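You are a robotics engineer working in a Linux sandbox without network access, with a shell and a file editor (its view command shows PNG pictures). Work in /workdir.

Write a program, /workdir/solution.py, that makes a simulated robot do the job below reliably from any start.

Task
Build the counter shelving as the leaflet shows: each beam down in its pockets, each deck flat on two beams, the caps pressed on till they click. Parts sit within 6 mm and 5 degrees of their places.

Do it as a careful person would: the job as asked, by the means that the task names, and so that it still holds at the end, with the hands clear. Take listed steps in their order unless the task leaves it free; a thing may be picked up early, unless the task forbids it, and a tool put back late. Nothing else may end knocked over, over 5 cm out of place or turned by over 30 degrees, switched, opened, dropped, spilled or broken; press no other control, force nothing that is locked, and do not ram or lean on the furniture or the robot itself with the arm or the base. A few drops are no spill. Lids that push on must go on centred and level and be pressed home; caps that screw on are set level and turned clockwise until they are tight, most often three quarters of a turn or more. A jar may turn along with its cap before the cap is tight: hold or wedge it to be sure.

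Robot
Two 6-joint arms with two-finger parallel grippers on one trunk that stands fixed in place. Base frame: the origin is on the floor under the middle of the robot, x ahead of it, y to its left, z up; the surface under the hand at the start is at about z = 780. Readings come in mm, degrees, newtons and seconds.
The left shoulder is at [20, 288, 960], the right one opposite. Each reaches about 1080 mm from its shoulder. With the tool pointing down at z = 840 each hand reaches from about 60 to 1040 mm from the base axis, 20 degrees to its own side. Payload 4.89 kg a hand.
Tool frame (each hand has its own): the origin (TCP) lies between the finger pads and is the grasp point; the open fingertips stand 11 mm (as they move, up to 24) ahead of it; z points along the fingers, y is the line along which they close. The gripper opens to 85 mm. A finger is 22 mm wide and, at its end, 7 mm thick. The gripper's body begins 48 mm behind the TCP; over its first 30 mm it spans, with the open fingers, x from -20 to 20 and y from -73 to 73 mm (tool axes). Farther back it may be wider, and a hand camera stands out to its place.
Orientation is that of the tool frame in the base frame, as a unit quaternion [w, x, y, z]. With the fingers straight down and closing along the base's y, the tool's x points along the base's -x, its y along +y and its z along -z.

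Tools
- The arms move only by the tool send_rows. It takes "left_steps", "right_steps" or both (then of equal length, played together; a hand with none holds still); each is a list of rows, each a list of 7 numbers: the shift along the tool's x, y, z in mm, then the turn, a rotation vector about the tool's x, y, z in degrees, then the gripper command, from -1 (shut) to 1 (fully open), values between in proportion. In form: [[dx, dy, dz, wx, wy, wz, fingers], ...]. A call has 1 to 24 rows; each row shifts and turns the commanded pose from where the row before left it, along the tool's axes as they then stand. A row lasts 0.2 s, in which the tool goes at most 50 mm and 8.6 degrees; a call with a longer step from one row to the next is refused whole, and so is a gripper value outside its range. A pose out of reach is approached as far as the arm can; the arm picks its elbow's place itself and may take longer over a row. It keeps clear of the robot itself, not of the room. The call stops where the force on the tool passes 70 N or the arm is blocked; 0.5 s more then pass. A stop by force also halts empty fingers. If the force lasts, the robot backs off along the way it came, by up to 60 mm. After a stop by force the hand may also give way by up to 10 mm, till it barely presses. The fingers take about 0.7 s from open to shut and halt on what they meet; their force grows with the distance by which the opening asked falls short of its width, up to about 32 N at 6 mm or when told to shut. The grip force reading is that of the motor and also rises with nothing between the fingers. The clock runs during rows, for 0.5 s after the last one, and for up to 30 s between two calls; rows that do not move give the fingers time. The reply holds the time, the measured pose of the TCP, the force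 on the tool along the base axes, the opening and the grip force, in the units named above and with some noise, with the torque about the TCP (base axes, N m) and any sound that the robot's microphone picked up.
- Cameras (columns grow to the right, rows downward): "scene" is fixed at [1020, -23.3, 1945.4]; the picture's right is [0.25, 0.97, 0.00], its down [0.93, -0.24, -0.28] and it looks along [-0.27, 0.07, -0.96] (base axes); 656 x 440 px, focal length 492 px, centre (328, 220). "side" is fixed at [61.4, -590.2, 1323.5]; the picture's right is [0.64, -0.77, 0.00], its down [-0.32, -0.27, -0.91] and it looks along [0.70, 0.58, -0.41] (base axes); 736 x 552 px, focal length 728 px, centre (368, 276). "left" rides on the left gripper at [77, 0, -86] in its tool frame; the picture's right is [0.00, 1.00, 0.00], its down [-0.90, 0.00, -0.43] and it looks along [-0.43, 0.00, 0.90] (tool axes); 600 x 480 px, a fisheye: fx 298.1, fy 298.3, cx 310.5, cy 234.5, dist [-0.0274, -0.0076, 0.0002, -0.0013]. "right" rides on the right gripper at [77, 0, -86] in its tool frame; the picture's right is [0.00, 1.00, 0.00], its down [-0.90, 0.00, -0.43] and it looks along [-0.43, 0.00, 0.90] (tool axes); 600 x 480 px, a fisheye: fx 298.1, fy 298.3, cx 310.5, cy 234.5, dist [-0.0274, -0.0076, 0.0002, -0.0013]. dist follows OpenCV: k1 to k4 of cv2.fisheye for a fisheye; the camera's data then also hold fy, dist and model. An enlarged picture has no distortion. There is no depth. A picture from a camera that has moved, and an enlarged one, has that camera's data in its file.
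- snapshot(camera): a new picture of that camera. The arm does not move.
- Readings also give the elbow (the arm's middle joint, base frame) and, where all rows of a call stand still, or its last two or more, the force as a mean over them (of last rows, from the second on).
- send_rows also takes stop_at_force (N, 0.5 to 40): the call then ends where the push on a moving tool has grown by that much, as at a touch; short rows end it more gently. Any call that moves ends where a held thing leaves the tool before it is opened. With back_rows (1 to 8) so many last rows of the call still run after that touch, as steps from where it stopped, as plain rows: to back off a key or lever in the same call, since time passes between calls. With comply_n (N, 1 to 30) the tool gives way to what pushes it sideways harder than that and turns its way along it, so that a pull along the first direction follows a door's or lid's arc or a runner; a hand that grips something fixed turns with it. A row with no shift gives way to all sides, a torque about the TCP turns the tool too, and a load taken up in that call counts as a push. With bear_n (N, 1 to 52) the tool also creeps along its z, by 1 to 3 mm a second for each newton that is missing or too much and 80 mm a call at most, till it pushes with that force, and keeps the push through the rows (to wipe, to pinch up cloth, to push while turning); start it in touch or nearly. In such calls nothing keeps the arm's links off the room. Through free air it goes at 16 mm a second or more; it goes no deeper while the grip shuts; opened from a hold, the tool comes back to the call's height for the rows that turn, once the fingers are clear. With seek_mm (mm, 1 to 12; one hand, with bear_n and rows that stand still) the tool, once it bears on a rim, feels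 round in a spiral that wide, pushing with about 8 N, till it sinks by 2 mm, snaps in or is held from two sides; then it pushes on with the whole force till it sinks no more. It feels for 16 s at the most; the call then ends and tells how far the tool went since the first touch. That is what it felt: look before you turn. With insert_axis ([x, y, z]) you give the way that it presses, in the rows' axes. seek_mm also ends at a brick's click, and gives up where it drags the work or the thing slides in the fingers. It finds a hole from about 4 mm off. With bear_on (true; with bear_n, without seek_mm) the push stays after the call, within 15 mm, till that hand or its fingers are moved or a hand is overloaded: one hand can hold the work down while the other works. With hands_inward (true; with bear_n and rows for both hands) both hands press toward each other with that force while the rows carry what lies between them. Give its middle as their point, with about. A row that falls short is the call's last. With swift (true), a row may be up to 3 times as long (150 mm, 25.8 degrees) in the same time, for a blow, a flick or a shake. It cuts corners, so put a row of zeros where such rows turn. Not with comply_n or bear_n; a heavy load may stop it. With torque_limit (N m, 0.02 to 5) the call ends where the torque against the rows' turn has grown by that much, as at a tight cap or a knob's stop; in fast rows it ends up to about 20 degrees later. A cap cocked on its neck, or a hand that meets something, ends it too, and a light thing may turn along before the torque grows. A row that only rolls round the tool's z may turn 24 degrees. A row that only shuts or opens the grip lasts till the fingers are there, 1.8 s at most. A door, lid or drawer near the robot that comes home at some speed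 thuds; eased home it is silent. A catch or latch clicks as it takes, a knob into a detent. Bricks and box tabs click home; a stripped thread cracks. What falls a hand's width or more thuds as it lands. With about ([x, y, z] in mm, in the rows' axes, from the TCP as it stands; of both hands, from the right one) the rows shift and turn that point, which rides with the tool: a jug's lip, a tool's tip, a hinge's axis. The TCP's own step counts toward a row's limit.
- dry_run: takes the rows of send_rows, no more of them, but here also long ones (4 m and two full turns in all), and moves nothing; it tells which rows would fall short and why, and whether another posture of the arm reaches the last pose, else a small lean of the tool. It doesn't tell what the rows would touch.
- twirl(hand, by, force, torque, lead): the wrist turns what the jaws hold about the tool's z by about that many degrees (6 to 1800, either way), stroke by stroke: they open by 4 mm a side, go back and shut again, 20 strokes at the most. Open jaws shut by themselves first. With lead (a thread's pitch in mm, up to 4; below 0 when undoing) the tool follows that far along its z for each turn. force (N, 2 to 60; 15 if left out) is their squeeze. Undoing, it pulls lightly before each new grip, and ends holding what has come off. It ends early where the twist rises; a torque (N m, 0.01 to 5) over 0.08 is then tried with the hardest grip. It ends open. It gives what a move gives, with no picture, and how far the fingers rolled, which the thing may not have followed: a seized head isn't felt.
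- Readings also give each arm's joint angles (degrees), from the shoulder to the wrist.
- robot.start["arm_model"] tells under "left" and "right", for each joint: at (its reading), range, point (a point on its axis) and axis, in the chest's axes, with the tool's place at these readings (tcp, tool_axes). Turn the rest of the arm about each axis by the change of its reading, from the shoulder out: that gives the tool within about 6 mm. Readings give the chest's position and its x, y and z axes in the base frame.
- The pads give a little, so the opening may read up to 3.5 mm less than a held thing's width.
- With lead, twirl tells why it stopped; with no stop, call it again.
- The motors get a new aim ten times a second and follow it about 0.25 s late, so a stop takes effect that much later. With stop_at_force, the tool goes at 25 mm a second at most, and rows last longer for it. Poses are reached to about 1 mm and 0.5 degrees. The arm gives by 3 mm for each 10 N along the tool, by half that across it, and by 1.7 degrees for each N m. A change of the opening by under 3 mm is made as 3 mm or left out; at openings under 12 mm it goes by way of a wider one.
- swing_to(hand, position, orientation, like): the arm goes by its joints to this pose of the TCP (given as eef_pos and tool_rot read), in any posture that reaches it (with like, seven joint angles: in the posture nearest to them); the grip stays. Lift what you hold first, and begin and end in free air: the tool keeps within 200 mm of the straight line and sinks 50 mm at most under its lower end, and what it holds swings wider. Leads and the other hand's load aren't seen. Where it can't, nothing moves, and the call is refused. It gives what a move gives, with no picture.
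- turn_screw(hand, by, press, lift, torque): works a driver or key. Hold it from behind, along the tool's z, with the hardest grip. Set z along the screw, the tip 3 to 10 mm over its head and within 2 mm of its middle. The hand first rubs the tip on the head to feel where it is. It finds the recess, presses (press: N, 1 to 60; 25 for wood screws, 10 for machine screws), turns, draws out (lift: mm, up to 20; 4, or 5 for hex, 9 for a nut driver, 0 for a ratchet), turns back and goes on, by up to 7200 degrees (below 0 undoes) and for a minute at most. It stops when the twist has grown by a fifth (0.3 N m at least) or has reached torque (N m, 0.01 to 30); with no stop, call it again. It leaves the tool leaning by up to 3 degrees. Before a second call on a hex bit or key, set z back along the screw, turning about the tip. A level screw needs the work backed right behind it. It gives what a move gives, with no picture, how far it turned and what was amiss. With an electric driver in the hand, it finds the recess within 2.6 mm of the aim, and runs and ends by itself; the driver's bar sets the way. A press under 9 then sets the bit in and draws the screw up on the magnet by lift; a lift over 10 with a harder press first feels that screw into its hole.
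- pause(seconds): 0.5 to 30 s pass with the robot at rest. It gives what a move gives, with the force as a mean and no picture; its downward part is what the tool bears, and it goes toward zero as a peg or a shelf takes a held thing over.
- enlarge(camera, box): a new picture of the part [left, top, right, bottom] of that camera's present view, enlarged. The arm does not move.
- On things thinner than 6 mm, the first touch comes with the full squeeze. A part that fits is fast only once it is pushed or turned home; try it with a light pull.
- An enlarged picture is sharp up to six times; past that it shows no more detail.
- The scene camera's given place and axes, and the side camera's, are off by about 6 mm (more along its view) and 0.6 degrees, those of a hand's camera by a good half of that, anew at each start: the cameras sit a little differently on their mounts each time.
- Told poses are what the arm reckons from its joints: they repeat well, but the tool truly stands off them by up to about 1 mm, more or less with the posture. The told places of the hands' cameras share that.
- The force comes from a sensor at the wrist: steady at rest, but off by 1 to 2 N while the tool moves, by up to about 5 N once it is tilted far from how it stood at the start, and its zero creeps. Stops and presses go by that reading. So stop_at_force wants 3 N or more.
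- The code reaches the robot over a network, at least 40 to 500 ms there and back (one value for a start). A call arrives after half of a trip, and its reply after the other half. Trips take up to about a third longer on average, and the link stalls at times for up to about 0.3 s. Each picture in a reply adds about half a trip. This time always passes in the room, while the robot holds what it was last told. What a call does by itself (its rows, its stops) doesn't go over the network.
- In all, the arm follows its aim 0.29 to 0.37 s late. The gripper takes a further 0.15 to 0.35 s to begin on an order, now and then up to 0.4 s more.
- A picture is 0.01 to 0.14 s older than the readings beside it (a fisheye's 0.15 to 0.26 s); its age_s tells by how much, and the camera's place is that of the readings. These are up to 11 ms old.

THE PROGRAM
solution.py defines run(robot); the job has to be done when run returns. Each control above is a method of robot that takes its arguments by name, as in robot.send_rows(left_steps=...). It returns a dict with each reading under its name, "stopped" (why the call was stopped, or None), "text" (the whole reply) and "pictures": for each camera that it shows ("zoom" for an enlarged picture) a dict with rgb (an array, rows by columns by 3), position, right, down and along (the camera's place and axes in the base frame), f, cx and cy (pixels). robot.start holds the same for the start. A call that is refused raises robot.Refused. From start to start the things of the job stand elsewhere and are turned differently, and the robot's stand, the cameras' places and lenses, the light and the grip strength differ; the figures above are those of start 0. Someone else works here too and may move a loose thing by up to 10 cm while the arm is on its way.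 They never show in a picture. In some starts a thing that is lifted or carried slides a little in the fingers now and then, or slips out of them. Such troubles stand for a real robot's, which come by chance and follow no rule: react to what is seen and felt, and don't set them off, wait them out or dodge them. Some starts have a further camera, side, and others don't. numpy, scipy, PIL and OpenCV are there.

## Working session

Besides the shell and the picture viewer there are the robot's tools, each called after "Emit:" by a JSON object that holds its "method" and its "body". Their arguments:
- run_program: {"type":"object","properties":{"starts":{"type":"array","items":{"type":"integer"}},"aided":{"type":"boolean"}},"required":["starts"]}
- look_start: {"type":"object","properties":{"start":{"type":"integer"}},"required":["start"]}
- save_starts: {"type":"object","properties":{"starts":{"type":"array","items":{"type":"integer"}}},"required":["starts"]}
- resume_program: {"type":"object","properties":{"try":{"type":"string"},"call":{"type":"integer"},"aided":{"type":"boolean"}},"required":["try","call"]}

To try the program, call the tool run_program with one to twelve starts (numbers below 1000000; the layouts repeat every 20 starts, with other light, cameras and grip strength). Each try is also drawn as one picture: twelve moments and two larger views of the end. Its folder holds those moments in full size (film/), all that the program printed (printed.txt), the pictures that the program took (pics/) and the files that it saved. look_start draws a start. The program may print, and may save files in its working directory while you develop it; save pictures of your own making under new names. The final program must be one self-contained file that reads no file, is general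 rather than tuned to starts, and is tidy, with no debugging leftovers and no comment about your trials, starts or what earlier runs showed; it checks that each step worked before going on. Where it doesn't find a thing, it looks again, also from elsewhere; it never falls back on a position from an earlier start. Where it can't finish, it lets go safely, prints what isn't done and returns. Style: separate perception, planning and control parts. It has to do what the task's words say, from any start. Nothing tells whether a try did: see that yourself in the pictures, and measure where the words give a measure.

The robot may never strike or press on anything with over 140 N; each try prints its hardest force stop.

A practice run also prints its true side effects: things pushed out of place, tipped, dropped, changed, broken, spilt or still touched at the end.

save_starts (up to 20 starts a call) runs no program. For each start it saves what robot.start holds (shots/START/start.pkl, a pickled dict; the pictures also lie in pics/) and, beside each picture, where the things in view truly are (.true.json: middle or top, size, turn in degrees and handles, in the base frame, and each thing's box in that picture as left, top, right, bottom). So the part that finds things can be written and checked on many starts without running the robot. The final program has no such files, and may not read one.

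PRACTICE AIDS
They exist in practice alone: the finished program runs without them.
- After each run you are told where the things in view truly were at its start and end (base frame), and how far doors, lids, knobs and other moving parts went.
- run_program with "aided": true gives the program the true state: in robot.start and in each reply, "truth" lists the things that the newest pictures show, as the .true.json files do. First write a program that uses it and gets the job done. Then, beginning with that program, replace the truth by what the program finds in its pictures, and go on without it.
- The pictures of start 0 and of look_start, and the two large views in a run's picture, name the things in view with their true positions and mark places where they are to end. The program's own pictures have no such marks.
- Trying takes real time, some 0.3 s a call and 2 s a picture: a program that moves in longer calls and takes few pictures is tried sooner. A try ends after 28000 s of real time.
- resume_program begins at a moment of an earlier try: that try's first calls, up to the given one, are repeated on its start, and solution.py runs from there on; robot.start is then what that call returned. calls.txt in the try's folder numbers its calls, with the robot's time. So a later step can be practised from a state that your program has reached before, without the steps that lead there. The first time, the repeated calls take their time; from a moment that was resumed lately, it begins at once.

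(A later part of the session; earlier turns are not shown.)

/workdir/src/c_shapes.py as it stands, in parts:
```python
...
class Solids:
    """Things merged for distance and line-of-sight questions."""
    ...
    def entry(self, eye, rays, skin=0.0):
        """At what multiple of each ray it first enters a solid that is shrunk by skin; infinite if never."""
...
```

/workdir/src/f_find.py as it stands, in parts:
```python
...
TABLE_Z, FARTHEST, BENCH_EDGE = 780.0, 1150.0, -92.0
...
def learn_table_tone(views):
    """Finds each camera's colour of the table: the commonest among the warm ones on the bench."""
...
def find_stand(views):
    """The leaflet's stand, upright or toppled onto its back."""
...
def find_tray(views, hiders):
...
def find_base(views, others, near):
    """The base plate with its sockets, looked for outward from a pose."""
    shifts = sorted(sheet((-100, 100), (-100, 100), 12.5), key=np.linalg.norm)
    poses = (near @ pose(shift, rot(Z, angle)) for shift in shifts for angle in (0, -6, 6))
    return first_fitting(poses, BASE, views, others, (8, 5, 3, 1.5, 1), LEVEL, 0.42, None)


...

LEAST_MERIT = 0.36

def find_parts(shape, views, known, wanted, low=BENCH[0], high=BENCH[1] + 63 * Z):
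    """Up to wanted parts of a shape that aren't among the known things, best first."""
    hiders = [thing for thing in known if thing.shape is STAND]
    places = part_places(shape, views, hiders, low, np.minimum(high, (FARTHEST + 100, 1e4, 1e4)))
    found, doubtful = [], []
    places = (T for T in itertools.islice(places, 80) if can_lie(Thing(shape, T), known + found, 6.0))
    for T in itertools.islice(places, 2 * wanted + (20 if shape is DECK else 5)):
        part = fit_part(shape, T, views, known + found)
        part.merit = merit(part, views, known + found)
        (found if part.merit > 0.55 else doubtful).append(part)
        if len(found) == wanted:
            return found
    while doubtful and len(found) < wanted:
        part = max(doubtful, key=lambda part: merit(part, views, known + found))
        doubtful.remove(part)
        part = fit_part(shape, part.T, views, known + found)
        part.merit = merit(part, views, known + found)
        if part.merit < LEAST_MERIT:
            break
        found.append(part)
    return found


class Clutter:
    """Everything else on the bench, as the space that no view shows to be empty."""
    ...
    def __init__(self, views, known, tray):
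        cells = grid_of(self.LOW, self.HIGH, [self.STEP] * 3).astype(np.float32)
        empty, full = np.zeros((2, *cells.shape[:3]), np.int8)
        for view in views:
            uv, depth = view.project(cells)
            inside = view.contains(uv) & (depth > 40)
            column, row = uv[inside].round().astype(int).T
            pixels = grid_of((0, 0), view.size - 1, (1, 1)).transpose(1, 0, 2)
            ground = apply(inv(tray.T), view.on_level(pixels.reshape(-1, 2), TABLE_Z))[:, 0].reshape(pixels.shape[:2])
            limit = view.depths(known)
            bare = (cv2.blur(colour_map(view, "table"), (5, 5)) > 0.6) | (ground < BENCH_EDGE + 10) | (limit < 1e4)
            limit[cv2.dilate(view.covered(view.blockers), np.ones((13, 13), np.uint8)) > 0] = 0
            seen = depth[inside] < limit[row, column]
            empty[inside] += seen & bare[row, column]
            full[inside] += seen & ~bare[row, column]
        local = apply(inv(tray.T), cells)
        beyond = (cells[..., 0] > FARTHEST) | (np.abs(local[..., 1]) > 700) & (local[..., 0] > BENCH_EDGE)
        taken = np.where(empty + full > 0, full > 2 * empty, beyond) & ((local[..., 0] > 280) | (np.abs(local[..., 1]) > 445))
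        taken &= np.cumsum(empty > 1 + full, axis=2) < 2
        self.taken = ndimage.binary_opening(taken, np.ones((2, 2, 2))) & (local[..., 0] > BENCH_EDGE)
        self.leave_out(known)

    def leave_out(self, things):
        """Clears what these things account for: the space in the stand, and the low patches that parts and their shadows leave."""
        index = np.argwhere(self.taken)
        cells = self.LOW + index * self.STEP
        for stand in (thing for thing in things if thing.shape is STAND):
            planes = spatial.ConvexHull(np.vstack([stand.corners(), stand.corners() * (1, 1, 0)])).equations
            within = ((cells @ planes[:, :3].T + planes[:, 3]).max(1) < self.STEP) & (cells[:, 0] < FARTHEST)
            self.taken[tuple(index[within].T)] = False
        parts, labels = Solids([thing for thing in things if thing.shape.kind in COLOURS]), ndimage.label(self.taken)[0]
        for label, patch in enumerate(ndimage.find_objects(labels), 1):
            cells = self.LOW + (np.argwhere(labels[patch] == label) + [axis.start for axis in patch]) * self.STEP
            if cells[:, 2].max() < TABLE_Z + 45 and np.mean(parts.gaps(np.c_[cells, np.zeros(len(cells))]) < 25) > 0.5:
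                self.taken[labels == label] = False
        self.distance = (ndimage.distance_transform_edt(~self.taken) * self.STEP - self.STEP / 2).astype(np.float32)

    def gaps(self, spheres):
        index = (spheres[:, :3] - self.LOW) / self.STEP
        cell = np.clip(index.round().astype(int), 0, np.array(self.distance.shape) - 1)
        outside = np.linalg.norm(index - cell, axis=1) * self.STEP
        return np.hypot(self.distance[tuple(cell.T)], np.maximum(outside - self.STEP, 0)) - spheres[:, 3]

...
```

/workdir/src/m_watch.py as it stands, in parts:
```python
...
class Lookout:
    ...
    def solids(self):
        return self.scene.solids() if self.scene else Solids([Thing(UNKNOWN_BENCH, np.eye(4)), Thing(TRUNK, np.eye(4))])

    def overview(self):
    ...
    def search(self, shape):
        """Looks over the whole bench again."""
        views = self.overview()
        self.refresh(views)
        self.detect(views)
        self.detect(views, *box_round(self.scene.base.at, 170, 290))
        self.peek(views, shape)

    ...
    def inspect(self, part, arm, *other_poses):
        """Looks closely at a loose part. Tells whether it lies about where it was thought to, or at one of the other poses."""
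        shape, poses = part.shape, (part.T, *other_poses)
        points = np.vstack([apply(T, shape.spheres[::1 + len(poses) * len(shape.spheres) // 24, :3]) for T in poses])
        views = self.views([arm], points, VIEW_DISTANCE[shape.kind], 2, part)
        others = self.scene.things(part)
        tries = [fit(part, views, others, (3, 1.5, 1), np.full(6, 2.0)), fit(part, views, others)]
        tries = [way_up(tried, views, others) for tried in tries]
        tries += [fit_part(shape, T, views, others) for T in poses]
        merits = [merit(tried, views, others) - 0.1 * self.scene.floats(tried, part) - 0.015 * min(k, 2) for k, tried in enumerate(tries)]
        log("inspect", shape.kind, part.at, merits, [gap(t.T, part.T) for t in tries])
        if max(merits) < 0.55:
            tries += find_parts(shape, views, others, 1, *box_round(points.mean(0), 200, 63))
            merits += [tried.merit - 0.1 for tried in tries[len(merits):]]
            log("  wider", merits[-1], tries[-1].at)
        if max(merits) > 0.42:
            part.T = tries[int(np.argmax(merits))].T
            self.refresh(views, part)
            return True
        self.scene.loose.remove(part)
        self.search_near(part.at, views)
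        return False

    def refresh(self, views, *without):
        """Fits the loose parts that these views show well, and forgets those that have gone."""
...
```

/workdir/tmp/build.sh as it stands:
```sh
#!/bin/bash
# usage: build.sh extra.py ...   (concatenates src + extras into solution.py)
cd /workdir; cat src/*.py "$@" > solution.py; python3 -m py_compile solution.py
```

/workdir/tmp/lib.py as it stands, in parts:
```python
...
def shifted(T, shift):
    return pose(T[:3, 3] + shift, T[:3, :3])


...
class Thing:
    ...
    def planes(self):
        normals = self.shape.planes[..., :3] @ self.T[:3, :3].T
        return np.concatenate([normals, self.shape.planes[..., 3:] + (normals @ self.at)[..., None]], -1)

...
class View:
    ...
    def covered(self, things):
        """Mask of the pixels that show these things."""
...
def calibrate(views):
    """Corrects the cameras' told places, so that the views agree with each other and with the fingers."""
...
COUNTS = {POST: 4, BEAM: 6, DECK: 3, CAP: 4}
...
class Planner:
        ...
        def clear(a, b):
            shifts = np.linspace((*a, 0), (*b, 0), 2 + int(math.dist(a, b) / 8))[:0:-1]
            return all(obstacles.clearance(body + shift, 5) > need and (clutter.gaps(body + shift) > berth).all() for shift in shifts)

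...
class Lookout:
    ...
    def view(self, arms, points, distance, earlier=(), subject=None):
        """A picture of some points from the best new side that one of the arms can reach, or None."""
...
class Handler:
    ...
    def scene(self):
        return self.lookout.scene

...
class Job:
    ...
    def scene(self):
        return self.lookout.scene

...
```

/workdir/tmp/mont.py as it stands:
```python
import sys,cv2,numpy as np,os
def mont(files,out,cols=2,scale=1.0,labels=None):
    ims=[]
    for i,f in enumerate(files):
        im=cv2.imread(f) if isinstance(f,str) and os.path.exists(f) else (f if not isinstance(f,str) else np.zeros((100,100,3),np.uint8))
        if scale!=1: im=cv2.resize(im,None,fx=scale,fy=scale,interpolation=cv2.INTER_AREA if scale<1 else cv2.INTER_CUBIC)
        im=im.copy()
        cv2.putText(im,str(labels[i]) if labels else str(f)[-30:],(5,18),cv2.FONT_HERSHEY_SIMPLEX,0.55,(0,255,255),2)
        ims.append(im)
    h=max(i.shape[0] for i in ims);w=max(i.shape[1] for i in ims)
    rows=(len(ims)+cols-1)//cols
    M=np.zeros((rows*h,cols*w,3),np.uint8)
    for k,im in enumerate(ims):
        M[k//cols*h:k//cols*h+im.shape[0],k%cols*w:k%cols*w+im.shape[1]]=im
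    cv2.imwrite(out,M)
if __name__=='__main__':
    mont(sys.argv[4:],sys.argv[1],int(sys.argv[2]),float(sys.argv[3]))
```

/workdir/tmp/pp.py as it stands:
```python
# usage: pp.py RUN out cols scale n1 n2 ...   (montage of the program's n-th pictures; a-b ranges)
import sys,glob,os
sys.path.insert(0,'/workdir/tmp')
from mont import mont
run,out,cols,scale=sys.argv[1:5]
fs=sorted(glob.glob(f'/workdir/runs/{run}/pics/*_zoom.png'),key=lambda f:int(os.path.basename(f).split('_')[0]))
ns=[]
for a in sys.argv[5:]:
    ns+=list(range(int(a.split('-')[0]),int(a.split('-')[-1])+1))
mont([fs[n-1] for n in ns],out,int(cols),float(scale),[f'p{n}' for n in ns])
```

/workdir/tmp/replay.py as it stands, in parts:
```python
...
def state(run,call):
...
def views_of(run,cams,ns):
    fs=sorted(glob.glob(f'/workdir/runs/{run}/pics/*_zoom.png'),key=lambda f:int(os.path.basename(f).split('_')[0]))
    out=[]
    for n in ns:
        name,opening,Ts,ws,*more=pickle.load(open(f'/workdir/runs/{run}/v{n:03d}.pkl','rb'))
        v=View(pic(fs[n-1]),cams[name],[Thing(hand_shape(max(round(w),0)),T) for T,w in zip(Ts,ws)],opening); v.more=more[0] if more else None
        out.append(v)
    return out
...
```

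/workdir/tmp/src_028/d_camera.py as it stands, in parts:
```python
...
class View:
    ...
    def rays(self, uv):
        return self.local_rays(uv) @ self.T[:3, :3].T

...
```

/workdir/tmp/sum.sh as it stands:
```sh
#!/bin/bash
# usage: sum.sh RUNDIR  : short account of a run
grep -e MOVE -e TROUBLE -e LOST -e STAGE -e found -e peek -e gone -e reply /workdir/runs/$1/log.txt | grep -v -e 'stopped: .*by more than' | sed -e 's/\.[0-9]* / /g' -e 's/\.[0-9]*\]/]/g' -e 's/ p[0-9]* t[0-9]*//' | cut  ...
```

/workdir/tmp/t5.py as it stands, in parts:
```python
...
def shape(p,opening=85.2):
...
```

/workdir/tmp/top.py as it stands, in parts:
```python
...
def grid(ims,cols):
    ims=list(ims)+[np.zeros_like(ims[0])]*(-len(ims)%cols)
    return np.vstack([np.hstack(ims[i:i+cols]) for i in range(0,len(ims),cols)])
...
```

```bash
cd /workdir; sed -n '/^class View/,$p' src/d_camera.py; cd tmp; export OMP_NUM_THREADS=1; cat > w4.py <<'EOF'
from replay import *
import resource,tracemalloc
mb=lambda s:(print(s,resource.getrusage(0).ru_maxrss//1024,[x>>20 for x in tracemalloc.get_traced_memory()],round(time.time()-t0)),tracemalloc.reset_peak())
t0=time.time(); tracemalloc.start()
run='028_start114'; sc,cams=state(run,60); V=views_of(run,cams,range(1,13)); mb('views')
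calibrate(V); mb('cal'); learn_table_tone(V); st=find_stand(V); mb('stand'); tr=find_tray(V,[st]); mb('tray'); b=find_base(V,[st],shifted(tr.T,8*Z)); mb('base')
K=[tr,st,b]
for s in COUNTS: K+=find_parts(s,V,K,COUNTS[s]); mb(s.kind)
c=Clutter(V,K,tr); mb('clutter')
EOF
python3 w4.py
```

```text
class View:
    """An enlarged (pinhole) picture, with the parts of the robot that stood in its way."""

    def __init__(self, picture, camera, blockers=(), opening=None):
        self.rgb, self.camera, self.blockers, self.opening = picture["rgb"], camera, list(blockers), opening
        self.f, self.centre = picture["f"], np.array([picture["cx"], picture["cy"]]) - 0.5
        self.told, self.registration = camera_pose(picture), np.eye(4)
        self.size = np.array(self.rgb.shape[1::-1])
        self.layers = {}

    @property
    def T(self):
        return self.registration @ self.told @ self.camera.correction

    @property
    def eye(self):
        return self.T[:3, 3]

    def blurred(self, blur):
        if blur not in self.layers:
            self.layers[blur] = cv2.GaussianBlur(self.rgb.astype(np.float32), (0, 0), blur) + 10
        return self.layers[blur]

    def project(self, points):
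        """Pixels and depths of points in the base frame."""
        local = apply(inv(self.T), points)
        depth = np.maximum(local[..., 2], 1e-3)
        return self.centre + self.f * local[..., :2] / depth[..., None], depth

    def contains(self, uv, border=3):
        return np.all((uv >= border) & (uv < self.size - border), axis=-1)

    def local_rays(self, uv):
        rays = np.column_stack([(np.asarray(uv) - self.centre) / self.f, np.ones(len(uv))])
        return rays / np.linalg.norm(rays, axis=1, keepdims=True)

    def rays(self, uv):
        return self.local_rays(uv) @ self.T[:3, :3].T

    def on_level(self, uv, z):
        rays = self.rays(uv)
        return self.eye + rays * ((z - self.eye[2]) / np.minimum(rays[:, 2:], -1e-3))

    def depths(self, things, coarse=4):
        """Depth at which each pixel meets one of the things."""
        grid = np.stack(np.meshgrid(*(np.arange(coarse / 2, n, coarse) for n in self.size)), -1)
        rays = np.dstack([(grid - self.centre) / self.f, np.ones(grid.shape[:2])]) @ self.T[:3, :3].T
        depths = np.minimum(Solids(things).entry(self.eye, rays.reshape(-1, 3)), 1e5).astype(np.float32)
        depths = cv2.erode(depths.reshape(grid.shape[:2]), np.ones((2, 2), np.uint8))
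        return cv2.resize(depths, tuple(self.size), interpolation=cv2.INTER_NEAREST)

    def covered(self, things):
        """Mask of the pixels that show these things."""
        mask = np.zeros(self.rgb.shape[:2], np.uint8)
        for thing in things:
            for solid in thing.shape.solids:
                corners = apply(thing.T, solid)
                corners = (corners[:, None] + np.linspace(0, 0.5, 4)[:, None, None, None]
                           * (corners[None] - corners[:, None])).reshape(-1, 3)
                uv, depth = self.project(corners)
                if (depth > 12).sum() > 3:
                    hull = cv2.convexHull(np.clip(uv[depth > 12], -5000, 5000).round().astype(np.int32))
                    cv2.fillConvexPoly(mask, hull, 1)
        return mask


def sample(image, uv):
    """Image values at sub-pixel places, in an array of any shape."""
    flat = np.asarray(uv, np.float32).reshape(-1, 2)
    padded = np.vstack([flat, np.zeros((-len(flat) % 512, 2), np.float32)]).reshape(-1, 512, 2)
    values = cv2.remap(image, padded, None, cv2.INTER_LINEAR, borderMode=cv2.BORDER_REPLICATE)
    return values.reshape(-1, *image.shape[2:])[:len(flat)].reshape(*uv.shape[:-1], *image.shape[2:])
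views 309 [18, 203] 1
cal 309 [18, 38] 5
stand 350 [183, 216] 7
tray 353 [199, 224] 8
base 353 [199, 201] 8
post 467 [216, 314] 24
beam 478 [232, 327] 30
deck 508 [248, 343] 34
cap 521 [265, 360] 41
clutter 867 [287, 651] 47
```

```bash
cd /workdir; python3 - <<'EOF'
p='src/d_camera.py'; s=open(p).read()
s=s.replace('''        depths = np.minimum(Solids(things).entry(self.eye, rays.reshape(-1, 3)), 1e5).astype(np.float32)
        depths = cv2.erode(depths.reshape(grid.shape[:2]), np.ones((2, 2), np.uint8))
''','''        solids = Solids(things)
        depths = np.minimum([solids.entry(self.eye, row) for row in rays], 1e5).astype(np.float32)
        depths = cv2.erode(depths, np.ones((2, 2), np.uint8))
''')
open(p,'w').write(s)
p='src/m_watch.py'; s=open(p).read()
s=s.replace('''        """Looks over the whole bench again."""
        views = self.overview()
        self.refresh(views)
''','''        """Looks over the whole bench again, and gives up the parts of this shape that were never seen well."""
        views = self.overview()
        self.scene.loose = [part for part in self.scene.loose if part.shape is not shape or part.merit > SURE_MERIT]
        self.refresh(views)
''')
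s=s.replace('''            part.T = tries[int(np.argmax(merits))].T
''','''            part.T, part.merit = tries[int(np.argmax(merits))].T, max(merits)
''')
s=s.replace("if max(merits) < 0.55:","if max(merits) < SURE_MERIT:")
open(p,'w').write(s)
p='src/f_find.py'; s=open(p).read()
s=s.replace("LEAST_MERIT = 0.36","LEAST_MERIT, SURE_MERIT = 0.36, 0.55").replace("part.merit > 0.55 else","part.merit > SURE_MERIT else")
open(p,'w').write(s)
EOF
grep -n -A4 '^class Thing' src/c_shapes.py; sed -n '/^class Thing/,/def planes/p' src/c_shapes.py | tail -5; cd tmp; python3 w4.py | tail -2
```

```text
266:class Thing:
267-    """A shape at a pose in the base frame."""
268-
269-    def __init__(self, shape, T, score=1.0, support=0.0):
270-        self.shape, self.T, self.score, self.support, self.merit = shape, T, score, support, score
    @property
    def at(self):
        return self.T[:3, 3]

    def planes(self):
cap 524 [265, 360] 41
clutter 790 [287, 571] 46
```

```bash
cd /workdir/tmp; export OMP_NUM_THREADS=1; cat >> w4.py <<'EOF'
c.leave_out(K); mb('leave')
v=V[0]; v.depths(K); mb('depths'); v.covered(v.blockers); mb('cov')
print(sum(l.nbytes for v in V for l in v.layers.values())>>20,{k:l.dtype for k,l in v.layers.items()})
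EOF
python3 w4.py | tail -5
```

```text
clutter 794 [287, 571] 45
leave 794 [287, 482] 46
depths 794 [287, 290] 46
cov 794 [287, 287] 46
263 {1.5: dtype('float32'), 0.7: dtype('float32'), 'tones': dtype('float32'), 'white': dtype('float32'), 'mat': dtype('float32'), 'post': dtype('float32'), 'beam': dtype('float32'), 'deck': dtype('float32'), 'cap': dtype('float32'), 'table': dtype('float32')}
```

```bash
cd /workdir; python3 - <<'EOF'
p='src/f_find.py'; s=open(p).read()
s=s.replace('''        index = np.argwhere(self.taken)
''','''        index = np.argwhere(self.taken[:int((FARTHEST - self.LOW[0]) / self.STEP)])
''')
s=s.replace('''            within = ((cells @ planes[:, :3].T + planes[:, 3]).max(1) < self.STEP) & (cells[:, 0] < FARTHEST)
            self.taken[tuple(index[within].T)] = False
''','''            self.taken[tuple(index[(cells @ planes[:, :3].T + planes[:, 3]).max(1) < self.STEP].T)] = False
''')
s=s.replace('''            if cells[:, 2].max() < TABLE_Z + 45 and np.mean(parts.gaps(np.c_[cells, np.zeros(len(cells))]) < 25) > 0.5:
''','''            low, cells = cells[:, 2].max() < TABLE_Z + 45, cells[::1 + len(cells) // 100]
            if low and np.mean(parts.gaps(np.c_[cells, np.zeros(len(cells))]) < 25) > 0.5:
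''')
s=s.replace('''            full[inside] += seen & ~bare[row, column]
''','''            full[inside] += seen & ~bare[row, column]
            view.layers.clear()
''')
open(p,'w').write(s)
EOF
cd tmp; python3 w4.py | tail -5 | head -2; cd ..; tmp/build.sh tmp/dev.py; rm -rf tmp/src_029; cp -r src tmp/src_029
```

```text
clutter 568 [23, 385] 46
leave 568 [23, 91] 46
```

Emit:
{"method": "run_program", "body": {"starts": [121,102,103,108,110,133,117]}}

```text
start 121: the program ran to its end; ended at 1422 s after 523 calls; force stops 0; side effects: none; picture: runs/029_start121/film.png
truly, at the start (base frame, mm): shelving post middle [769.0, -178.0, 817.0], turned 42.0 degrees; shelving post middle [1009.0, -113.0, 787.0], turned -176.0 degrees; shelving post middle [964.0, -234.0, 790.0], turned 173.0 degrees; shelving post middle [857.0, -544.0, 802.0], turned 78.0 degrees; shelving beam middle [781.0, -279.0, 799.0], turned -90.0 degrees; shelving beam middle [747.0, -279.0, 799.0], turned -90.0 degrees; shelving beam middle [714.0, -280.0, 799.0], turned -90.0 degrees; shelving beam middle [681.0, -280.0, 799.0], turned -90.0 degrees; shelving beam middle [648.0, -280.0, 799.0], turned -90.0 degrees; shelving beam middle [598.0, -319.0, 799.0], turned -81.0 degrees; shelving deck middle [622.0, 366.0, 806.0], turned 88.0 degrees; shelving deck middle [761.0, 376.0, 806.0], turned -90.0 degrees; shelving deck middle [889.0, 386.0, 806.0], turned -114.0 degrees; post cap middle [583.0, 212.0, 793.0], turned 6.0 degrees; post cap middle [687.0, 253.0, 797.0], turned -152.0 degrees; post cap middle [634.0, -132.0, 797.0], turned -90.0 degrees
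truly, at the end (base frame, mm): shelving post middle [693.0, 162.0, 921.0], turned -88.0 degrees; shelving post middle [700.0, -57.0, 921.0], turned 92.0 degrees; shelving post middle [613.0, 160.0, 921.0], turned -88.0 degrees; shelving post middle [855.0, -544.0, 802.0], turned 158.0 degrees; shelving beam middle [780.0, -279.0, 799.0], turned -90.0 degrees; shelving beam middle [747.0, -280.0, 799.0], turned -90.0 degrees; shelving beam middle [714.0, -280.0, 799.0], turned -90.0 degrees; shelving beam middle [681.0, -280.0, 799.0], turned -90.0 degrees; shelving beam middle [647.0, -280.0, 799.0], turned -90.0 degrees; shelving beam middle [597.0, -319.0, 799.0], turned -81.0 degrees; shelving deck middle [622.0, 366.0, 806.0], turned 88.0 degrees; shelving deck middle [761.0, 376.0, 806.0], turned -90.0 degrees; shelving deck middle [889.0, 386.0, 806.0], turned -114.0 degrees; post cap middle [582.0, 212.0, 793.0], turned 6.0 degrees; post cap middle [687.0, 253.0, 797.0], turned -152.0 degrees; post cap middle [634.0, -132.0, 797.0], turned -90.0 degrees
Not done: front right post, rear beam of level 1, front beam of level 1, deck of level 1, rear beam of level 2, front beam of level 2, deck of level 2, rear beam of level 3, front beam of level 3, deck of level 3, rear left cap, rear right cap, front left cap, front right cap

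start 102: the program ran to its end; ended at 1585 s after 813 calls; force stops 0; side effects: none; picture: runs/029_start102/film.png
truly, at the start (base frame, mm): shelving post middle [834.0, -299.0, 823.0], turned -97.0 degrees; shelving post middle [976.0, -246.0, 793.0], turned -78.0 degrees; shelving post middle [836.0, -358.0, 913.0], turned -38.0 degrees; shelving post middle [1002.0, -65.0, 787.0], turned 17.0 degrees; shelving beam middle [776.0, -280.0, 801.0], turned -90.0 degrees; shelving beam middle [747.0, -280.0, 799.0], turned -90.0 degrees; shelving beam middle [714.0, -280.0, 799.0], turned -90.0 degrees; shelving beam middle [681.0, -280.0, 799.0], turned -90.0 degrees; shelving beam middle [648.0, -280.0, 799.0], turned -90.0 degrees; shelving beam middle [615.0, -280.0, 799.0], turned -90.0 degrees; shelving deck middle [647.0, 375.0, 806.0], turned -90.0 degrees; shelving deck middle [761.0, 376.0, 806.0], turned -90.0 degrees; shelving deck middle [933.0, 428.0, 803.0], turned 128.0 degrees; post cap middle [608.0, 227.0, 797.0], turned -82.0 degrees; post cap middle [578.0, 275.0, 789.0], turned -76.0 degrees; post cap middle [634.0, -132.0, 797.0], turned -90.0 degrees
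truly, at the end (base frame, mm): shelving post middle [699.0, -60.0, 921.0], turned 90.0 degrees; shelving post middle [619.0, 160.0, 921.0], turned 90.0 degrees; shelving post middle [699.0, 160.0, 921.0], turned 91.0 degrees; shelving post middle [618.0, -60.0, 921.0], turned 90.0 degrees; shelving beam middle [619.0, 50.0, 1019.0], turned -90.0 degrees; shelving beam middle [699.0, 50.0, 1019.0], turned -90.0 degrees; shelving beam middle [699.0, 50.0, 944.0], turned -90.0 degrees; shelving beam middle [699.0, 50.0, 869.0], turned 90.0 degrees; shelving beam middle [619.0, 50.0, 944.0], turned -90.0 degrees; shelving beam middle [619.0, 50.0, 869.0], turned 90.0 degrees; shelving deck middle [659.0, 50.0, 967.0], turned -90.0 degrees; shelving deck middle [659.0, 50.0, 892.0], turned -90.0 degrees; shelving deck middle [659.0, 50.0, 1042.0], turned 90.0 degrees; post cap middle [699.0, 160.0, 1043.0], turned -90.0 degrees; post cap middle [618.0, -60.0, 1043.0], turned -90.0 degrees; post cap middle [699.0, -60.0, 1043.0], turned -90.0 degrees
The shelving is built.

start 103: the program ran to its end; ended at 758 s after 349 calls; force stops 0; side effects: none; picture: runs/029_start103/film.png
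truly, at the start (base frame, mm): shelving post middle [1002.0, -123.0, 787.0], turned 17.0 degrees; shelving post middle [959.0, -196.0, 790.0], turned -177.0 degrees; shelving post middle [900.0, -267.0, 825.0], turned 96.0 degrees; shelving post middle [895.0, -333.0, 913.0], turned 173.0 degrees; shelving beam middle [781.0, -230.0, 799.0], turned -90.0 degrees; shelving beam middle [747.0, -230.0, 799.0], turned -90.0 degrees; shelving beam middle [715.0, -230.0, 799.0], turned -90.0 degrees; shelving beam middle [682.0, -230.0, 799.0], turned -90.0 degrees; shelving beam middle [578.0, -218.0, 791.0], turned -86.0 degrees; shelving beam middle [616.0, -230.0, 799.0], turned -90.0 degrees; shelving deck middle [638.0, 521.0, 803.0], turned -96.0 degrees; shelving deck middle [762.0, 426.0, 806.0], turned -90.0 degrees; shelving deck middle [962.0, 453.0, 803.0], turned -169.0 degrees; post cap middle [586.0, 374.0, 794.0], turned -1.0 degrees; post cap middle [605.0, 291.0, 797.0], turned -7.0 degrees; post cap middle [635.0, -82.0, 797.0], turned -90.0 degrees
truly, at the end (base frame, mm): shelving post middle [614.0, 210.0, 921.0], turned 90.0 degrees; shelving post middle [695.0, -10.0, 921.0], turned 90.0 degrees; shelving post middle [695.0, 210.0, 921.0], turned -90.0 degrees; shelving post middle [1139.0, -411.0, 787.0], turned -17.0 degrees; shelving beam middle [781.0, -230.0, 799.0], turned -90.0 degrees; shelving beam middle [747.0, -230.0, 799.0], turned -90.0 degrees; shelving beam middle [715.0, -230.0, 799.0], turned -90.0 degrees; shelving beam middle [682.0, -230.0, 799.0], turned -90.0 degrees; shelving beam middle [578.0, -218.0, 791.0], turned -86.0 degrees; shelving beam middle [616.0, -230.0, 799.0], turned -90.0 degrees; shelving deck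 middle [638.0, 521.0, 803.0], turned -96.0 degrees; shelving deck middle [762.0, 426.0, 806.0], turned -90.0 degrees; shelving deck middle [962.0, 453.0, 803.0], turned -169.0 degrees; post cap middle [586.0, 374.0, 794.0], turned -1.0 degrees; post cap middle [605.0, 291.0, 797.0], turned -7.0 degrees; post cap middle [635.0, -82.0, 797.0], turned -90.0 degrees
Not done: front right post, rear beam of level 1, front beam of level 1, deck of level 1, rear beam of level 2, front beam of level 2, deck of level 2, rear beam of level 3, front beam of level 3, deck of level 3, rear left cap, rear right cap, front left cap, front right cap

start 108: the program ran to its end; ended at 1664 s after 734 calls; force stops 0; side effects: none; picture: runs/029_start108/film.png
truly, at the start (base frame, mm): shelving post middle [974.0, -42.0, 789.0], turned -122.0 degrees; shelving post middle [948.0, -149.0, 794.0], turned -113.0 degrees; shelving post middle [977.0, -242.0, 905.0], turned -6.0 degrees; shelving post middle [894.0, -352.0, 793.0], turned 101.0 degrees; shelving beam middle [780.0, -230.0, 799.0], turned -90.0 degrees; shelving beam middle [747.0, -230.0, 799.0], turned -90.0 degrees; shelving beam middle [714.0, -230.0, 799.0], turned -90.0 degrees; shelving beam middle [681.0, -230.0, 799.0], turned -90.0 degrees; shelving beam middle [648.0, -230.0, 799.0], turned -90.0 degrees; shelving beam middle [615.0, -230.0, 799.0], turned -90.0 degrees; shelving deck middle [649.0, 425.0, 806.0], turned -90.0 degrees; shelving deck middle [765.0, 425.0, 806.0], turned -90.0 degrees; shelving deck middle [981.0, 437.0, 803.0], turned 37.0 degrees; post cap middle [581.0, 315.0, 789.0], turned -111.0 degrees; post cap middle [688.0, 269.0, 797.0], turned 155.0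 degrees; post cap middle [635.0, -82.0, 797.0], turned -90.0 degrees
truly, at the end (base frame, mm): shelving post middle [618.0, -10.0, 921.0], turned 90.0 degrees; shelving post middle [619.0, 210.0, 921.0], turned 89.0 degrees; shelving post middle [699.0, -10.0, 921.0], turned 90.0 degrees; shelving post middle [699.0, 209.0, 921.0], turned 90.0 degrees; shelving beam middle [699.0, 100.0, 1019.0], turned -90.0 degrees; shelving beam middle [619.0, 100.0, 944.0], turned -90.0 degrees; shelving beam middle [618.0, 101.0, 1019.0], turned -90.0 degrees; shelving beam middle [618.0, 100.0, 869.0], turned 90.0 degrees; shelving beam middle [699.0, 100.0, 944.0], turned -90.0 degrees; shelving beam middle [699.0, 99.0, 869.0], turned 90.0 degrees; shelving deck middle [659.0, 100.0, 967.0], turned -90.0 degrees; shelving deck middle [659.0, 100.0, 892.0], turned -90.0 degrees; shelving deck middle [659.0, 100.0, 1042.0], turned 90.0 degrees; post cap middle [618.0, -10.0, 1043.0], turned -91.0 degrees; post cap middle [619.0, 210.0, 1043.0], turned 89.0 degrees; post cap middle [699.0, 209.0, 1043.0], turned -89.0 degrees
The shelving is built.

start 110: the program ran to its end; ended at 1462 s after 740 calls; force stops 0; side effects: none; picture: runs/029_start110/film.png
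truly, at the start (base frame, mm): shelving post middle [797.0, -368.0, 822.0], turned 25.0 degrees; shelving post middle [986.0, -267.0, 789.0], turned -116.0 degrees; shelving post middle [970.0, -479.0, 792.0], turned -159.0 degrees; shelving post middle [927.0, -105.0, 805.0], turned -53.0 degrees; shelving beam middle [781.0, -380.0, 799.0], turned -90.0 degrees; shelving beam middle [748.0, -380.0, 799.0], turned -90.0 degrees; shelving beam middle [714.0, -380.0, 799.0], turned -90.0 degrees; shelving beam middle [681.0, -380.0, 799.0], turned -90.0 degrees; shelving beam middle [648.0, -380.0, 799.0], turned -90.0 degrees; shelving beam middle [615.0, -380.0, 799.0], turned -90.0 degrees; shelving deck middle [653.0, 336.0, 806.0], turned -104.0 degrees; shelving deck middle [786.0, 344.0, 803.0], turned 91.0 degrees; shelving deck middle [913.0, 319.0, 806.0], turned 88.0 degrees; post cap middle [788.0, 211.0, 797.0], turned -42.0 degrees; post cap middle [574.0, 139.0, 790.0], turned -64.0 degrees; post cap middle [635.0, -232.0, 797.0], turned -90.0 degrees
truly, at the end (base frame, mm): shelving post middle [698.0, 60.0, 921.0], turned -89.0 degrees; shelving post middle [618.0, 60.0, 921.0], turned 90.0 degrees; shelving post middle [699.0, -159.0, 921.0], turned 90.0 degrees; shelving post middle [619.0, -160.0, 921.0], turned -90.0 degrees; shelving beam middle [619.0, -50.0, 1019.0], turned -90.0 degrees; shelving beam middle [699.0, -50.0, 1019.0], turned -90.0 degrees; shelving beam middle [699.0, -50.0, 944.0], turned -90.0 degrees; shelving beam middle [619.0, -51.0, 869.0], turned -90.0 degrees; shelving beam middle [619.0, -50.0, 944.0], turned -90.0 degrees; shelving beam middle [699.0, -49.0, 869.0], turned -90.0 degrees; shelving deck middle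 [659.0, -50.0, 1042.0], turned -90.0 degrees; shelving deck middle [659.0, -50.0, 967.0], turned 90.0 degrees; shelving deck middle [659.0, -50.0, 892.0], turned 90.0 degrees; post cap middle [699.0, -159.0, 1043.0], turned -90.0 degrees; post cap middle [619.0, -160.0, 1043.0], turned 90.0 degrees; post cap middle [698.0, 60.0, 1043.0], turned -90.0 degrees
The shelving is built.

start 133: the program ran to its end; ended at 1548 s after 747 calls; force stops 0; side effects: none; picture: runs/029_start133/film.png
truly, at the start (base frame, mm): shelving post middle [974.0, -208.0, 913.0], turned -74.0 degrees; shelving post middle [918.0, -394.0, 795.0], turned 128.0 degrees; shelving post middle [1036.0, -100.0, 789.0], turned 44.0 degrees; shelving post middle [811.0, -187.0, 816.0], turned -122.0 degrees; shelving beam middle [830.0, -280.0, 799.0], turned -90.0 degrees; shelving beam middle [797.0, -280.0, 799.0], turned -90.0 degrees; shelving beam middle [764.0, -280.0, 799.0], turned -90.0 degrees; shelving beam middle [731.0, -280.0, 799.0], turned -90.0 degrees; shelving beam middle [698.0, -280.0, 799.0], turned -90.0 degrees; shelving beam middle [665.0, -280.0, 799.0], turned -90.0 degrees; shelving deck middle [699.0, 375.0, 806.0], turned -90.0 degrees; shelving deck middle [815.0, 375.0, 806.0], turned -90.0 degrees; shelving deck middle [968.0, 359.0, 803.0], turned 166.0 degrees; post cap middle [624.0, 246.0, 790.0], turned 78.0 degrees; post cap middle [698.0, 236.0, 797.0], turned -88.0 degrees; post cap middle [680.0, -131.0, 797.0], turned -102.0 degrees
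truly, at the end (base frame, mm): shelving post middle [749.0, 159.0, 921.0], turned -90.0 degrees; shelving post middle [669.0, 160.0, 921.0], turned 89.0 degrees; shelving post middle [667.0, -60.0, 921.0], turned 89.0 degrees; shelving post middle [747.0, -61.0, 921.0], turned 89.0 degrees; shelving beam middle [749.0, 49.0, 869.0], turned 89.0 degrees; shelving beam middle [668.0, 49.0, 1019.0], turned 89.0 degrees; shelving beam middle [748.0, 50.0, 1019.0], turned -91.0 degrees; shelving beam middle [668.0, 49.0, 869.0], turned -91.0 degrees; shelving beam middle [668.0, 51.0, 944.0], turned -90.0 degrees; shelving beam middle [748.0, 49.0, 944.0], turned -91.0 degrees; shelving deck middle [708.0, 50.0, 967.0], turned -91.0 degrees; shelving deck middle [708.0, 50.0, 892.0], turned -91.0 degrees; shelving deck middle [707.0, 50.0, 1042.0], turned 90.0 degrees; post cap middle [667.0, -60.0, 1043.0], turned -91.0 degrees; post cap middle [750.0, 159.0, 1043.0], turned -89.0 degrees; post cap middle [669.0, 160.0, 1043.0], turned -91.0 degrees
The shelving is built.

start 117: the program ran to its end; ended at 797 s after 304 calls; force stops 0; side effects: none; picture: runs/029_start117/film.png
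truly, at the start (base frame, mm): shelving post middle [1001.0, 70.0, 789.0], turned -127.0 degrees; shelving post middle [1032.0, -134.0, 804.0], turned 160.0 degrees; shelving post middle [978.0, -21.0, 789.0], turned 80.0 degrees; shelving post middle [950.0, -175.0, 794.0], turned -89.0 degrees; shelving beam middle [780.0, -180.0, 799.0], turned -90.0 degrees; shelving beam middle [747.0, -180.0, 799.0], turned -90.0 degrees; shelving beam middle [714.0, -180.0, 799.0], turned -90.0 degrees; shelving beam middle [681.0, -180.0, 799.0], turned -90.0 degrees; shelving beam middle [573.0, -142.0, 791.0], turned -92.0 degrees; shelving beam middle [615.0, -180.0, 799.0], turned -90.0 degrees; shelving deck middle [649.0, 475.0, 806.0], turned -90.0 degrees; shelving deck middle [765.0, 475.0, 806.0], turned -90.0 degrees; shelving deck middle [922.0, 491.0, 806.0], turned 53.0 degrees; post cap middle [635.0, 332.0, 797.0], turned -90.0 degrees; post cap middle [696.0, 350.0, 797.0], turned 25.0 degrees; post cap middle [635.0, -32.0, 797.0], turned -90.0 degrees
truly, at the end (base frame, mm): shelving post middle [1006.0, 80.0, 789.0], turned -119.0 degrees; shelving post middle [698.0, 40.0, 921.0], turned 90.0 degrees; shelving post middle [619.0, 260.0, 921.0], turned 90.0 degrees; shelving post middle [699.0, 259.0, 921.0], turned 90.0 degrees; shelving beam middle [780.0, -180.0, 799.0], turned -90.0 degrees; shelving beam middle [747.0, -180.0, 799.0], turned -90.0 degrees; shelving beam middle [714.0, -180.0, 799.0], turned -90.0 degrees; shelving beam middle [681.0, -180.0, 799.0], turned -90.0 degrees; shelving beam middle [573.0, -142.0, 791.0], turned -92.0 degrees; shelving beam middle [615.0, -180.0, 799.0], turned -90.0 degrees; shelving deck middle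 [649.0, 475.0, 806.0], turned -90.0 degrees; shelving deck middle [765.0, 475.0, 806.0], turned -90.0 degrees; shelving deck middle [922.0, 491.0, 806.0], turned 53.0 degrees; post cap middle [635.0, 332.0, 797.0], turned -90.0 degrees; post cap middle [696.0, 350.0, 797.0], turned 25.0 degrees; post cap middle [635.0, -32.0, 797.0], turned -90.0 degrees
Not done: front right post, rear beam of level 1, front beam of level 1, deck of level 1, rear beam of level 2, front beam of level 2, deck of level 2, rear beam of level 3, front beam of level 3, deck of level 3, rear left cap, rear right cap, front left cap, front right cap
```

```bash
cd /workdir; for s in 121 103 117; do echo == $s; tmp/sum.sh 029_start$s 165 | grep -v -e 'found post \[\]' -e 'found deck' -e 'found cap' -e 'found beam'; done
```

```text
== 121
c28 found post 4
c33 MOVE Pick post [769 -178 816 47 -109 -101] right 51 [0 16 68 90 -90 52]
c73 MOVE Drag post [1009 -113 787 -90 -3 3] right 90 [1014 -322 787 -90 -0 1] True [1012 -212 821]
c101 gone post [965 -233 790] 0.06
c101 MOVE Drag post [1016 -321 787 -90 1 0] right 90 [969 -352 787 -90 -4 5] False [1043 -278 811]
c115 MOVE Pick post [994 -329 787 -89 3 -2] right 78 [-1 -21 -16 -66 -46 -66]
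c122 TROUBLE the fingers met something on the way to a post
c126 MOVE Pick post [993 -330 787 -90 3 -2] right 77 [-1 -21 -16 -49 69 84]
c133 TROUBLE the fingers met something on the way to a post
c137 MOVE Pick post [994 -329 787 -90 3 -2] right 84 [-3 -21 44 -56 -35 -72]
c146 STAGE [740 -514 787 -80 46 -46]
c159 MOVE Pick post [740 -515 788 -80 46 -46] right 7 [-0 -21 2 -90 90 52]
c210 found post [[[922 -438 799] 0]]
c210 peek [1015 43 796] 30
c210 peek [992 160 796] 7
c219 peek [996 -64 796] 4
c230 MOVE Drag post [922 -438 799 -49 -102 -110] right 90 [1042 -438 799 -49 -102 -110] True [920 -427 833]
c247 MOVE Drag post [922 -438 798 -47 -102 -110] right 90 [1037 -436 798 -61 -101 -118] True [918 -405 832]
c264 MOVE Drag post [930 -440 790 -85 28 18] right 90 [1030 -439 790 -81 36 9] True [930 -403 823]
c279 MOVE Drag post [930 -439 795 -29 -114 -118] right 90 [1023 -439 795 -49 -115 -128] False [894 -394 819]
c292 MOVE Drag post [1002 -440 787 13 120 121] right 90 [1028 -432 787 18 118 118] False [968 -390 811]
c304 MOVE Drag post [1019 -440 787 11 122 122] right 90 [980 -296 787 11 122 122] True [1014 -430 818]
c328 MOVE Pick post [980 -297 787 10 123 123] right 20 [-0 21 -34 58 58 -75]
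c379 peek [1015 43 796] 30
c379 peek [992 160 796] 7
c388 peek [996 -64 796] 4
c421 peek [1015 43 796] 30
c421 peek [992 160 796] 7
c430 peek [996 -64 796] 4
c463 peek [1015 43 796] 30
c463 peek [992 160 796] 7
c471 peek [996 -64 796] 4
c504 peek [1015 43 796] 30
c504 peek [992 160 796] 7
c512 peek [996 -64 796] 4
c521 p174 t1409 CHECKPOINT built 3 real 1910 cpu 378 MB 581
== 103
c28 found post 4
c43 MOVE Pick post [899 -267 824 72 -65 -65] right 12 [0 20 -11 98 -98 44]
c47 TROUBLE a post has moved
c51 MOVE Pick post [913 -275 825 -58 -83 82] right 7 [0 -16 -15 -90 -90 -52]
c81 MOVE Drag post [958 -195 789 -8 -120 -119] right 90 [1036 -382 789 8 -113 -109] True [957 -289 823]
c109 gone post [1004 -122 786] 0.22
c109 MOVE Drag post [1043 -373 787 14 -119 -119] right 90 [996 -426 787 22 -114 -114] False [1052 -320 809]
c122 MOVE Pick post [989 -421 786 -89 -12 13] right 9 [-0 -21 -6 -90 90 52]
c174 found post [[[1057 -272 787] 0] [[1139 -411 787] 0]]
c179 MOVE Drag post [1057 -272 786 -31 109 -110] right 90 [992 -339 786 -15 120 -120] False [1097 -293 810]
c193 MOVE Pick post [1001 -375 787 -5 125 -125] right 78 [4 -20 -25 -26 -49 -89]
c202 STAGE [740 -420 787 -52 -90 90]
c212 MOVE Pick post [805 -382 792 84 -45 -48] right 5 [-0 16 -3 80 -80 61]
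c348 p131 t754 CHECKPOINT built 3 real 1051 cpu 154 MB 564
== 117
c28 found post 4
c33 MOVE Pick post [950 -176 794 67 -65 -70] right 46 [-0 16 -6 90 -90 52]
c42    reply [heard: thud] [heard]
c64 MOVE Drag post [1055 -103 798 4 120 131] right 90 [983 -122 798 5 120 130] False [1079 -112 819]
c77 gone post [1001 69 789] 0.31
c77 MOVE Pick post [980 -115 797 -85 -4 4] right 76 [-5 -18 -10 -80 -61 -80]
c85 STAGE [740 -326 787 -69 -69 69]
c95 MOVE Pick post [739 -327 787 -69 -69 69] right 7 [-0 -21 2 -90 -90 -52]
c128 MOVE Drag post [977 -23 789 74 63 61] right 90 [1057 -119 789 48 96 94] True [879 -18 823]
c148 MOVE Pick post [1009 -59 790 69 70 68] right 77 [-5 20 -22 39 50 -67]
c156 STAGE [740 -326 787 69 69 69]
c167 MOVE Pick post [739 -327 787 69 69 69] right 7 [0 21 2 90 90 -52]
c220 found post [[[1006 78 788] 0]]
c303 p115 t791 CHECKPOINT built 3 real 1123 cpu 204 MB 557
```

```bash
cd /workdir; f(){ awk -v a=$2 -v b=$3 '{c=substr($1,2)+0} c>=a&&c<=b' runs/$1/log.txt | grep -v -e '  post' -e shelving -e align| cut -c1-${4:-170}; }; f 029_start103 81 122; f 029_start103 193 212; python3 tmp/pp.py 029_start103 tmp/m1.png 5 0.42 $(grep -e 'c81 .*inspect' -e 'c109 .*inspect' -e 'c122 .*inspect' -e 'c179 .*inspect' -e 'c193 .*inspect' runs/029_start103/log.txt | awk '{p=substr($2,2); print p-1, p}')
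```

```text
c81 p33 t203 inspect post [959.1 -196.3 789.9] [0.80 0.79 0.77] [[1.03 0.57] [1.04 0.66] [1.04 179.5]]
c81 p33 t203 MOVE Drag post [958.7 -195.3 789.9 -8.37 -120.5 -119.7] right 90.8 [1036.7 -382.6 789.9 8.65 -113.8 -109.9] True [957.4 -289.9 823.8]
c85 p34 t224 glance 0.69 30.9 [-0.20 -0.12 -0.69] 0.08
c88 p34 t229 touch True [-0.04 -0.38 -1.85] [0.00 -0.30 0.80]
c89 p34 t230   drag 0 [-0.14 -0.28 -1.95] [-0.70 -0.90 7.00]
c90 p34 t232   drag 1 [7.56 -12.4 -4.45] [-1.50 1.30 2.80]
c91 p34 t234   drag 2 [14.6 -25.1 -4.25] [-2.00 3.00 7.40]
c92 p34 t236   drag 3 [22.4 -38.2 -4.35] [-1.20 1.90 6.50]
c93 p34 t238   drag 4 [29.2 -50.4 -4.45] [-2.50 2.70 8.40]
c94 p34 t240   drag 5 [37.5 -64.1 -4.35] [-1.30 3.60 7.90]
c95 p34 t242   drag 6 [44.9 -76.3 -4.35] [-1.90 3.80 8.30]
c96 p34 t243   drag 7 [52.4 -89.6 -4.15] [-1.10 3.40 6.80]
c97 p34 t245   drag 8 [60.3 -103.1 -4.45] [-0.90 1.50 8.30]
c98 p34 t247   drag 9 [68.1 -116.0 -4.45] [-1.60 1.60 8.10]
c99 p34 t249   drag 10 [75.6 -129.0 -4.45] [-2.00 1.70 7.80]
c100 p34 t251   drag 11 [82.5 -140.5 -4.55] [-1.30 4.20 8.00]
c101 p34 t253   drag 12 [90.1 -154.1 -4.55] [-2.30 3.20 6.90]
c102 p34 t255   drag 13 [97.8 -166.8 -4.25] [-2.40 4.00 7.20]
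c109 p36 t267 inspect post [1036.7 -382.6 789.9] [0.25 0.23 0.78 0.04] [[0.93 0.99] [2.60 2.69] [11.2 12.2] [175.1 45.2]]
c109 p36 t267 gone post [1004.4 -122.0 786.9] 0.22
c109 p36 t267 CHECKPOINT built 1 real 460 cpu 81 MB 564
c109 p36 t267 MOVE Drag post [1043.2 -373.8 787.5 14.2 -119.9 -119.8] right 90.5 [996.4 -426.4 787.5 22.9 -114.7 -114.5] False [1052.8 -320.6 809.1]
c113 p37 t279 glance 0.85 95.3 [0.17 0.44 -0.75] 0.23
c116 p37 t287 push False [-61.7 -53.4 1.19] [-60.8 -54.9 0.00] [1.90 1.90 1.90]
c122 p39 t296 inspect post [996.6 -426.2 787.5] [0.16 0.19 0.76 0.02] [[0.59 1.08] [5.01 12.5] [8.87 179.7] [84.9 162.6]]
c122 p39 t296 CHECKPOINT built 1 real 496 cpu 87 MB 564
c122 p39 t296 MOVE Pick post [989.4 -421.0 786.4 -89.5 -12.3 13.3] right 9.15 [-0.00 -21.6 -6.79 -90.7 90.7 52.4]
c193 p67 t447 inspect post [992.4 -339.1 786.9] [0.13 0.20 0.66 0.01] [[0.36 0.57] [1.94 6.76] [37.3 9.31] [78.3 90.6]]
c193 p67 t447 CHECKPOINT built 2 real 697 cpu 118 MB 564
c193 p67 t447 MOVE Pick post [1001.2 -375.4 787.2 -5.50 125.2 -125.1] right 78.2 [4.23 -20.5 -25.8 -26.6 -49.0 -89.9]
c197 p68 t457 glance 0.47 75.5 [0.01 0.25 -0.50] 1.01
c199 p68 t462 approach None [0.60 -0.26 0.22 -0.38 0.20 -0.03] [1.10 -0.10 -0.80]
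c200 p68 t463 shut 20.5 20 [2.60 -0.80 0.70] 40.7
c201 p68 t466 lifted 20.5 [0.60 -0.40 -2.90]
c202 p69 t466 load 1 False 0.42 48.6 [0.41 -0.58 1.81 10.5 0.27 0.02]
c202 p69 t466 STAGE [740.0 -420.5 787.0 -52.4 -90.7 90.7]
c204 p70 t473 load 1 False 0.42 48.5 [-0.05 -0.38 0.40 3.35 -0.07 -0.01]
c206 p70 t478 put down stopped in row 12 (right hand): the force on the tool changed by as much as was asked; the commanded pose now lies on the row's line, as far along 
c208 p70 t481 CHECKPOINT built 2 real 745 cpu 122 MB 564
c212 p72 t487 inspect post [740.1 -419.8 787.1] [0.44 0.44 0.52] [[1.90 1.90] [1.98 3.62] [36.1 179.9]]
c212 p72 t487   wider 0.71 [805.7 -382.7 792.0]
c212 p72 t487 MOVE Pick post [805.7 -382.7 792.0 84.5 -45.7 -48.8] right 5.24 [-0.00 16.4 -3.68 80.2 -80.2 61.5]
```

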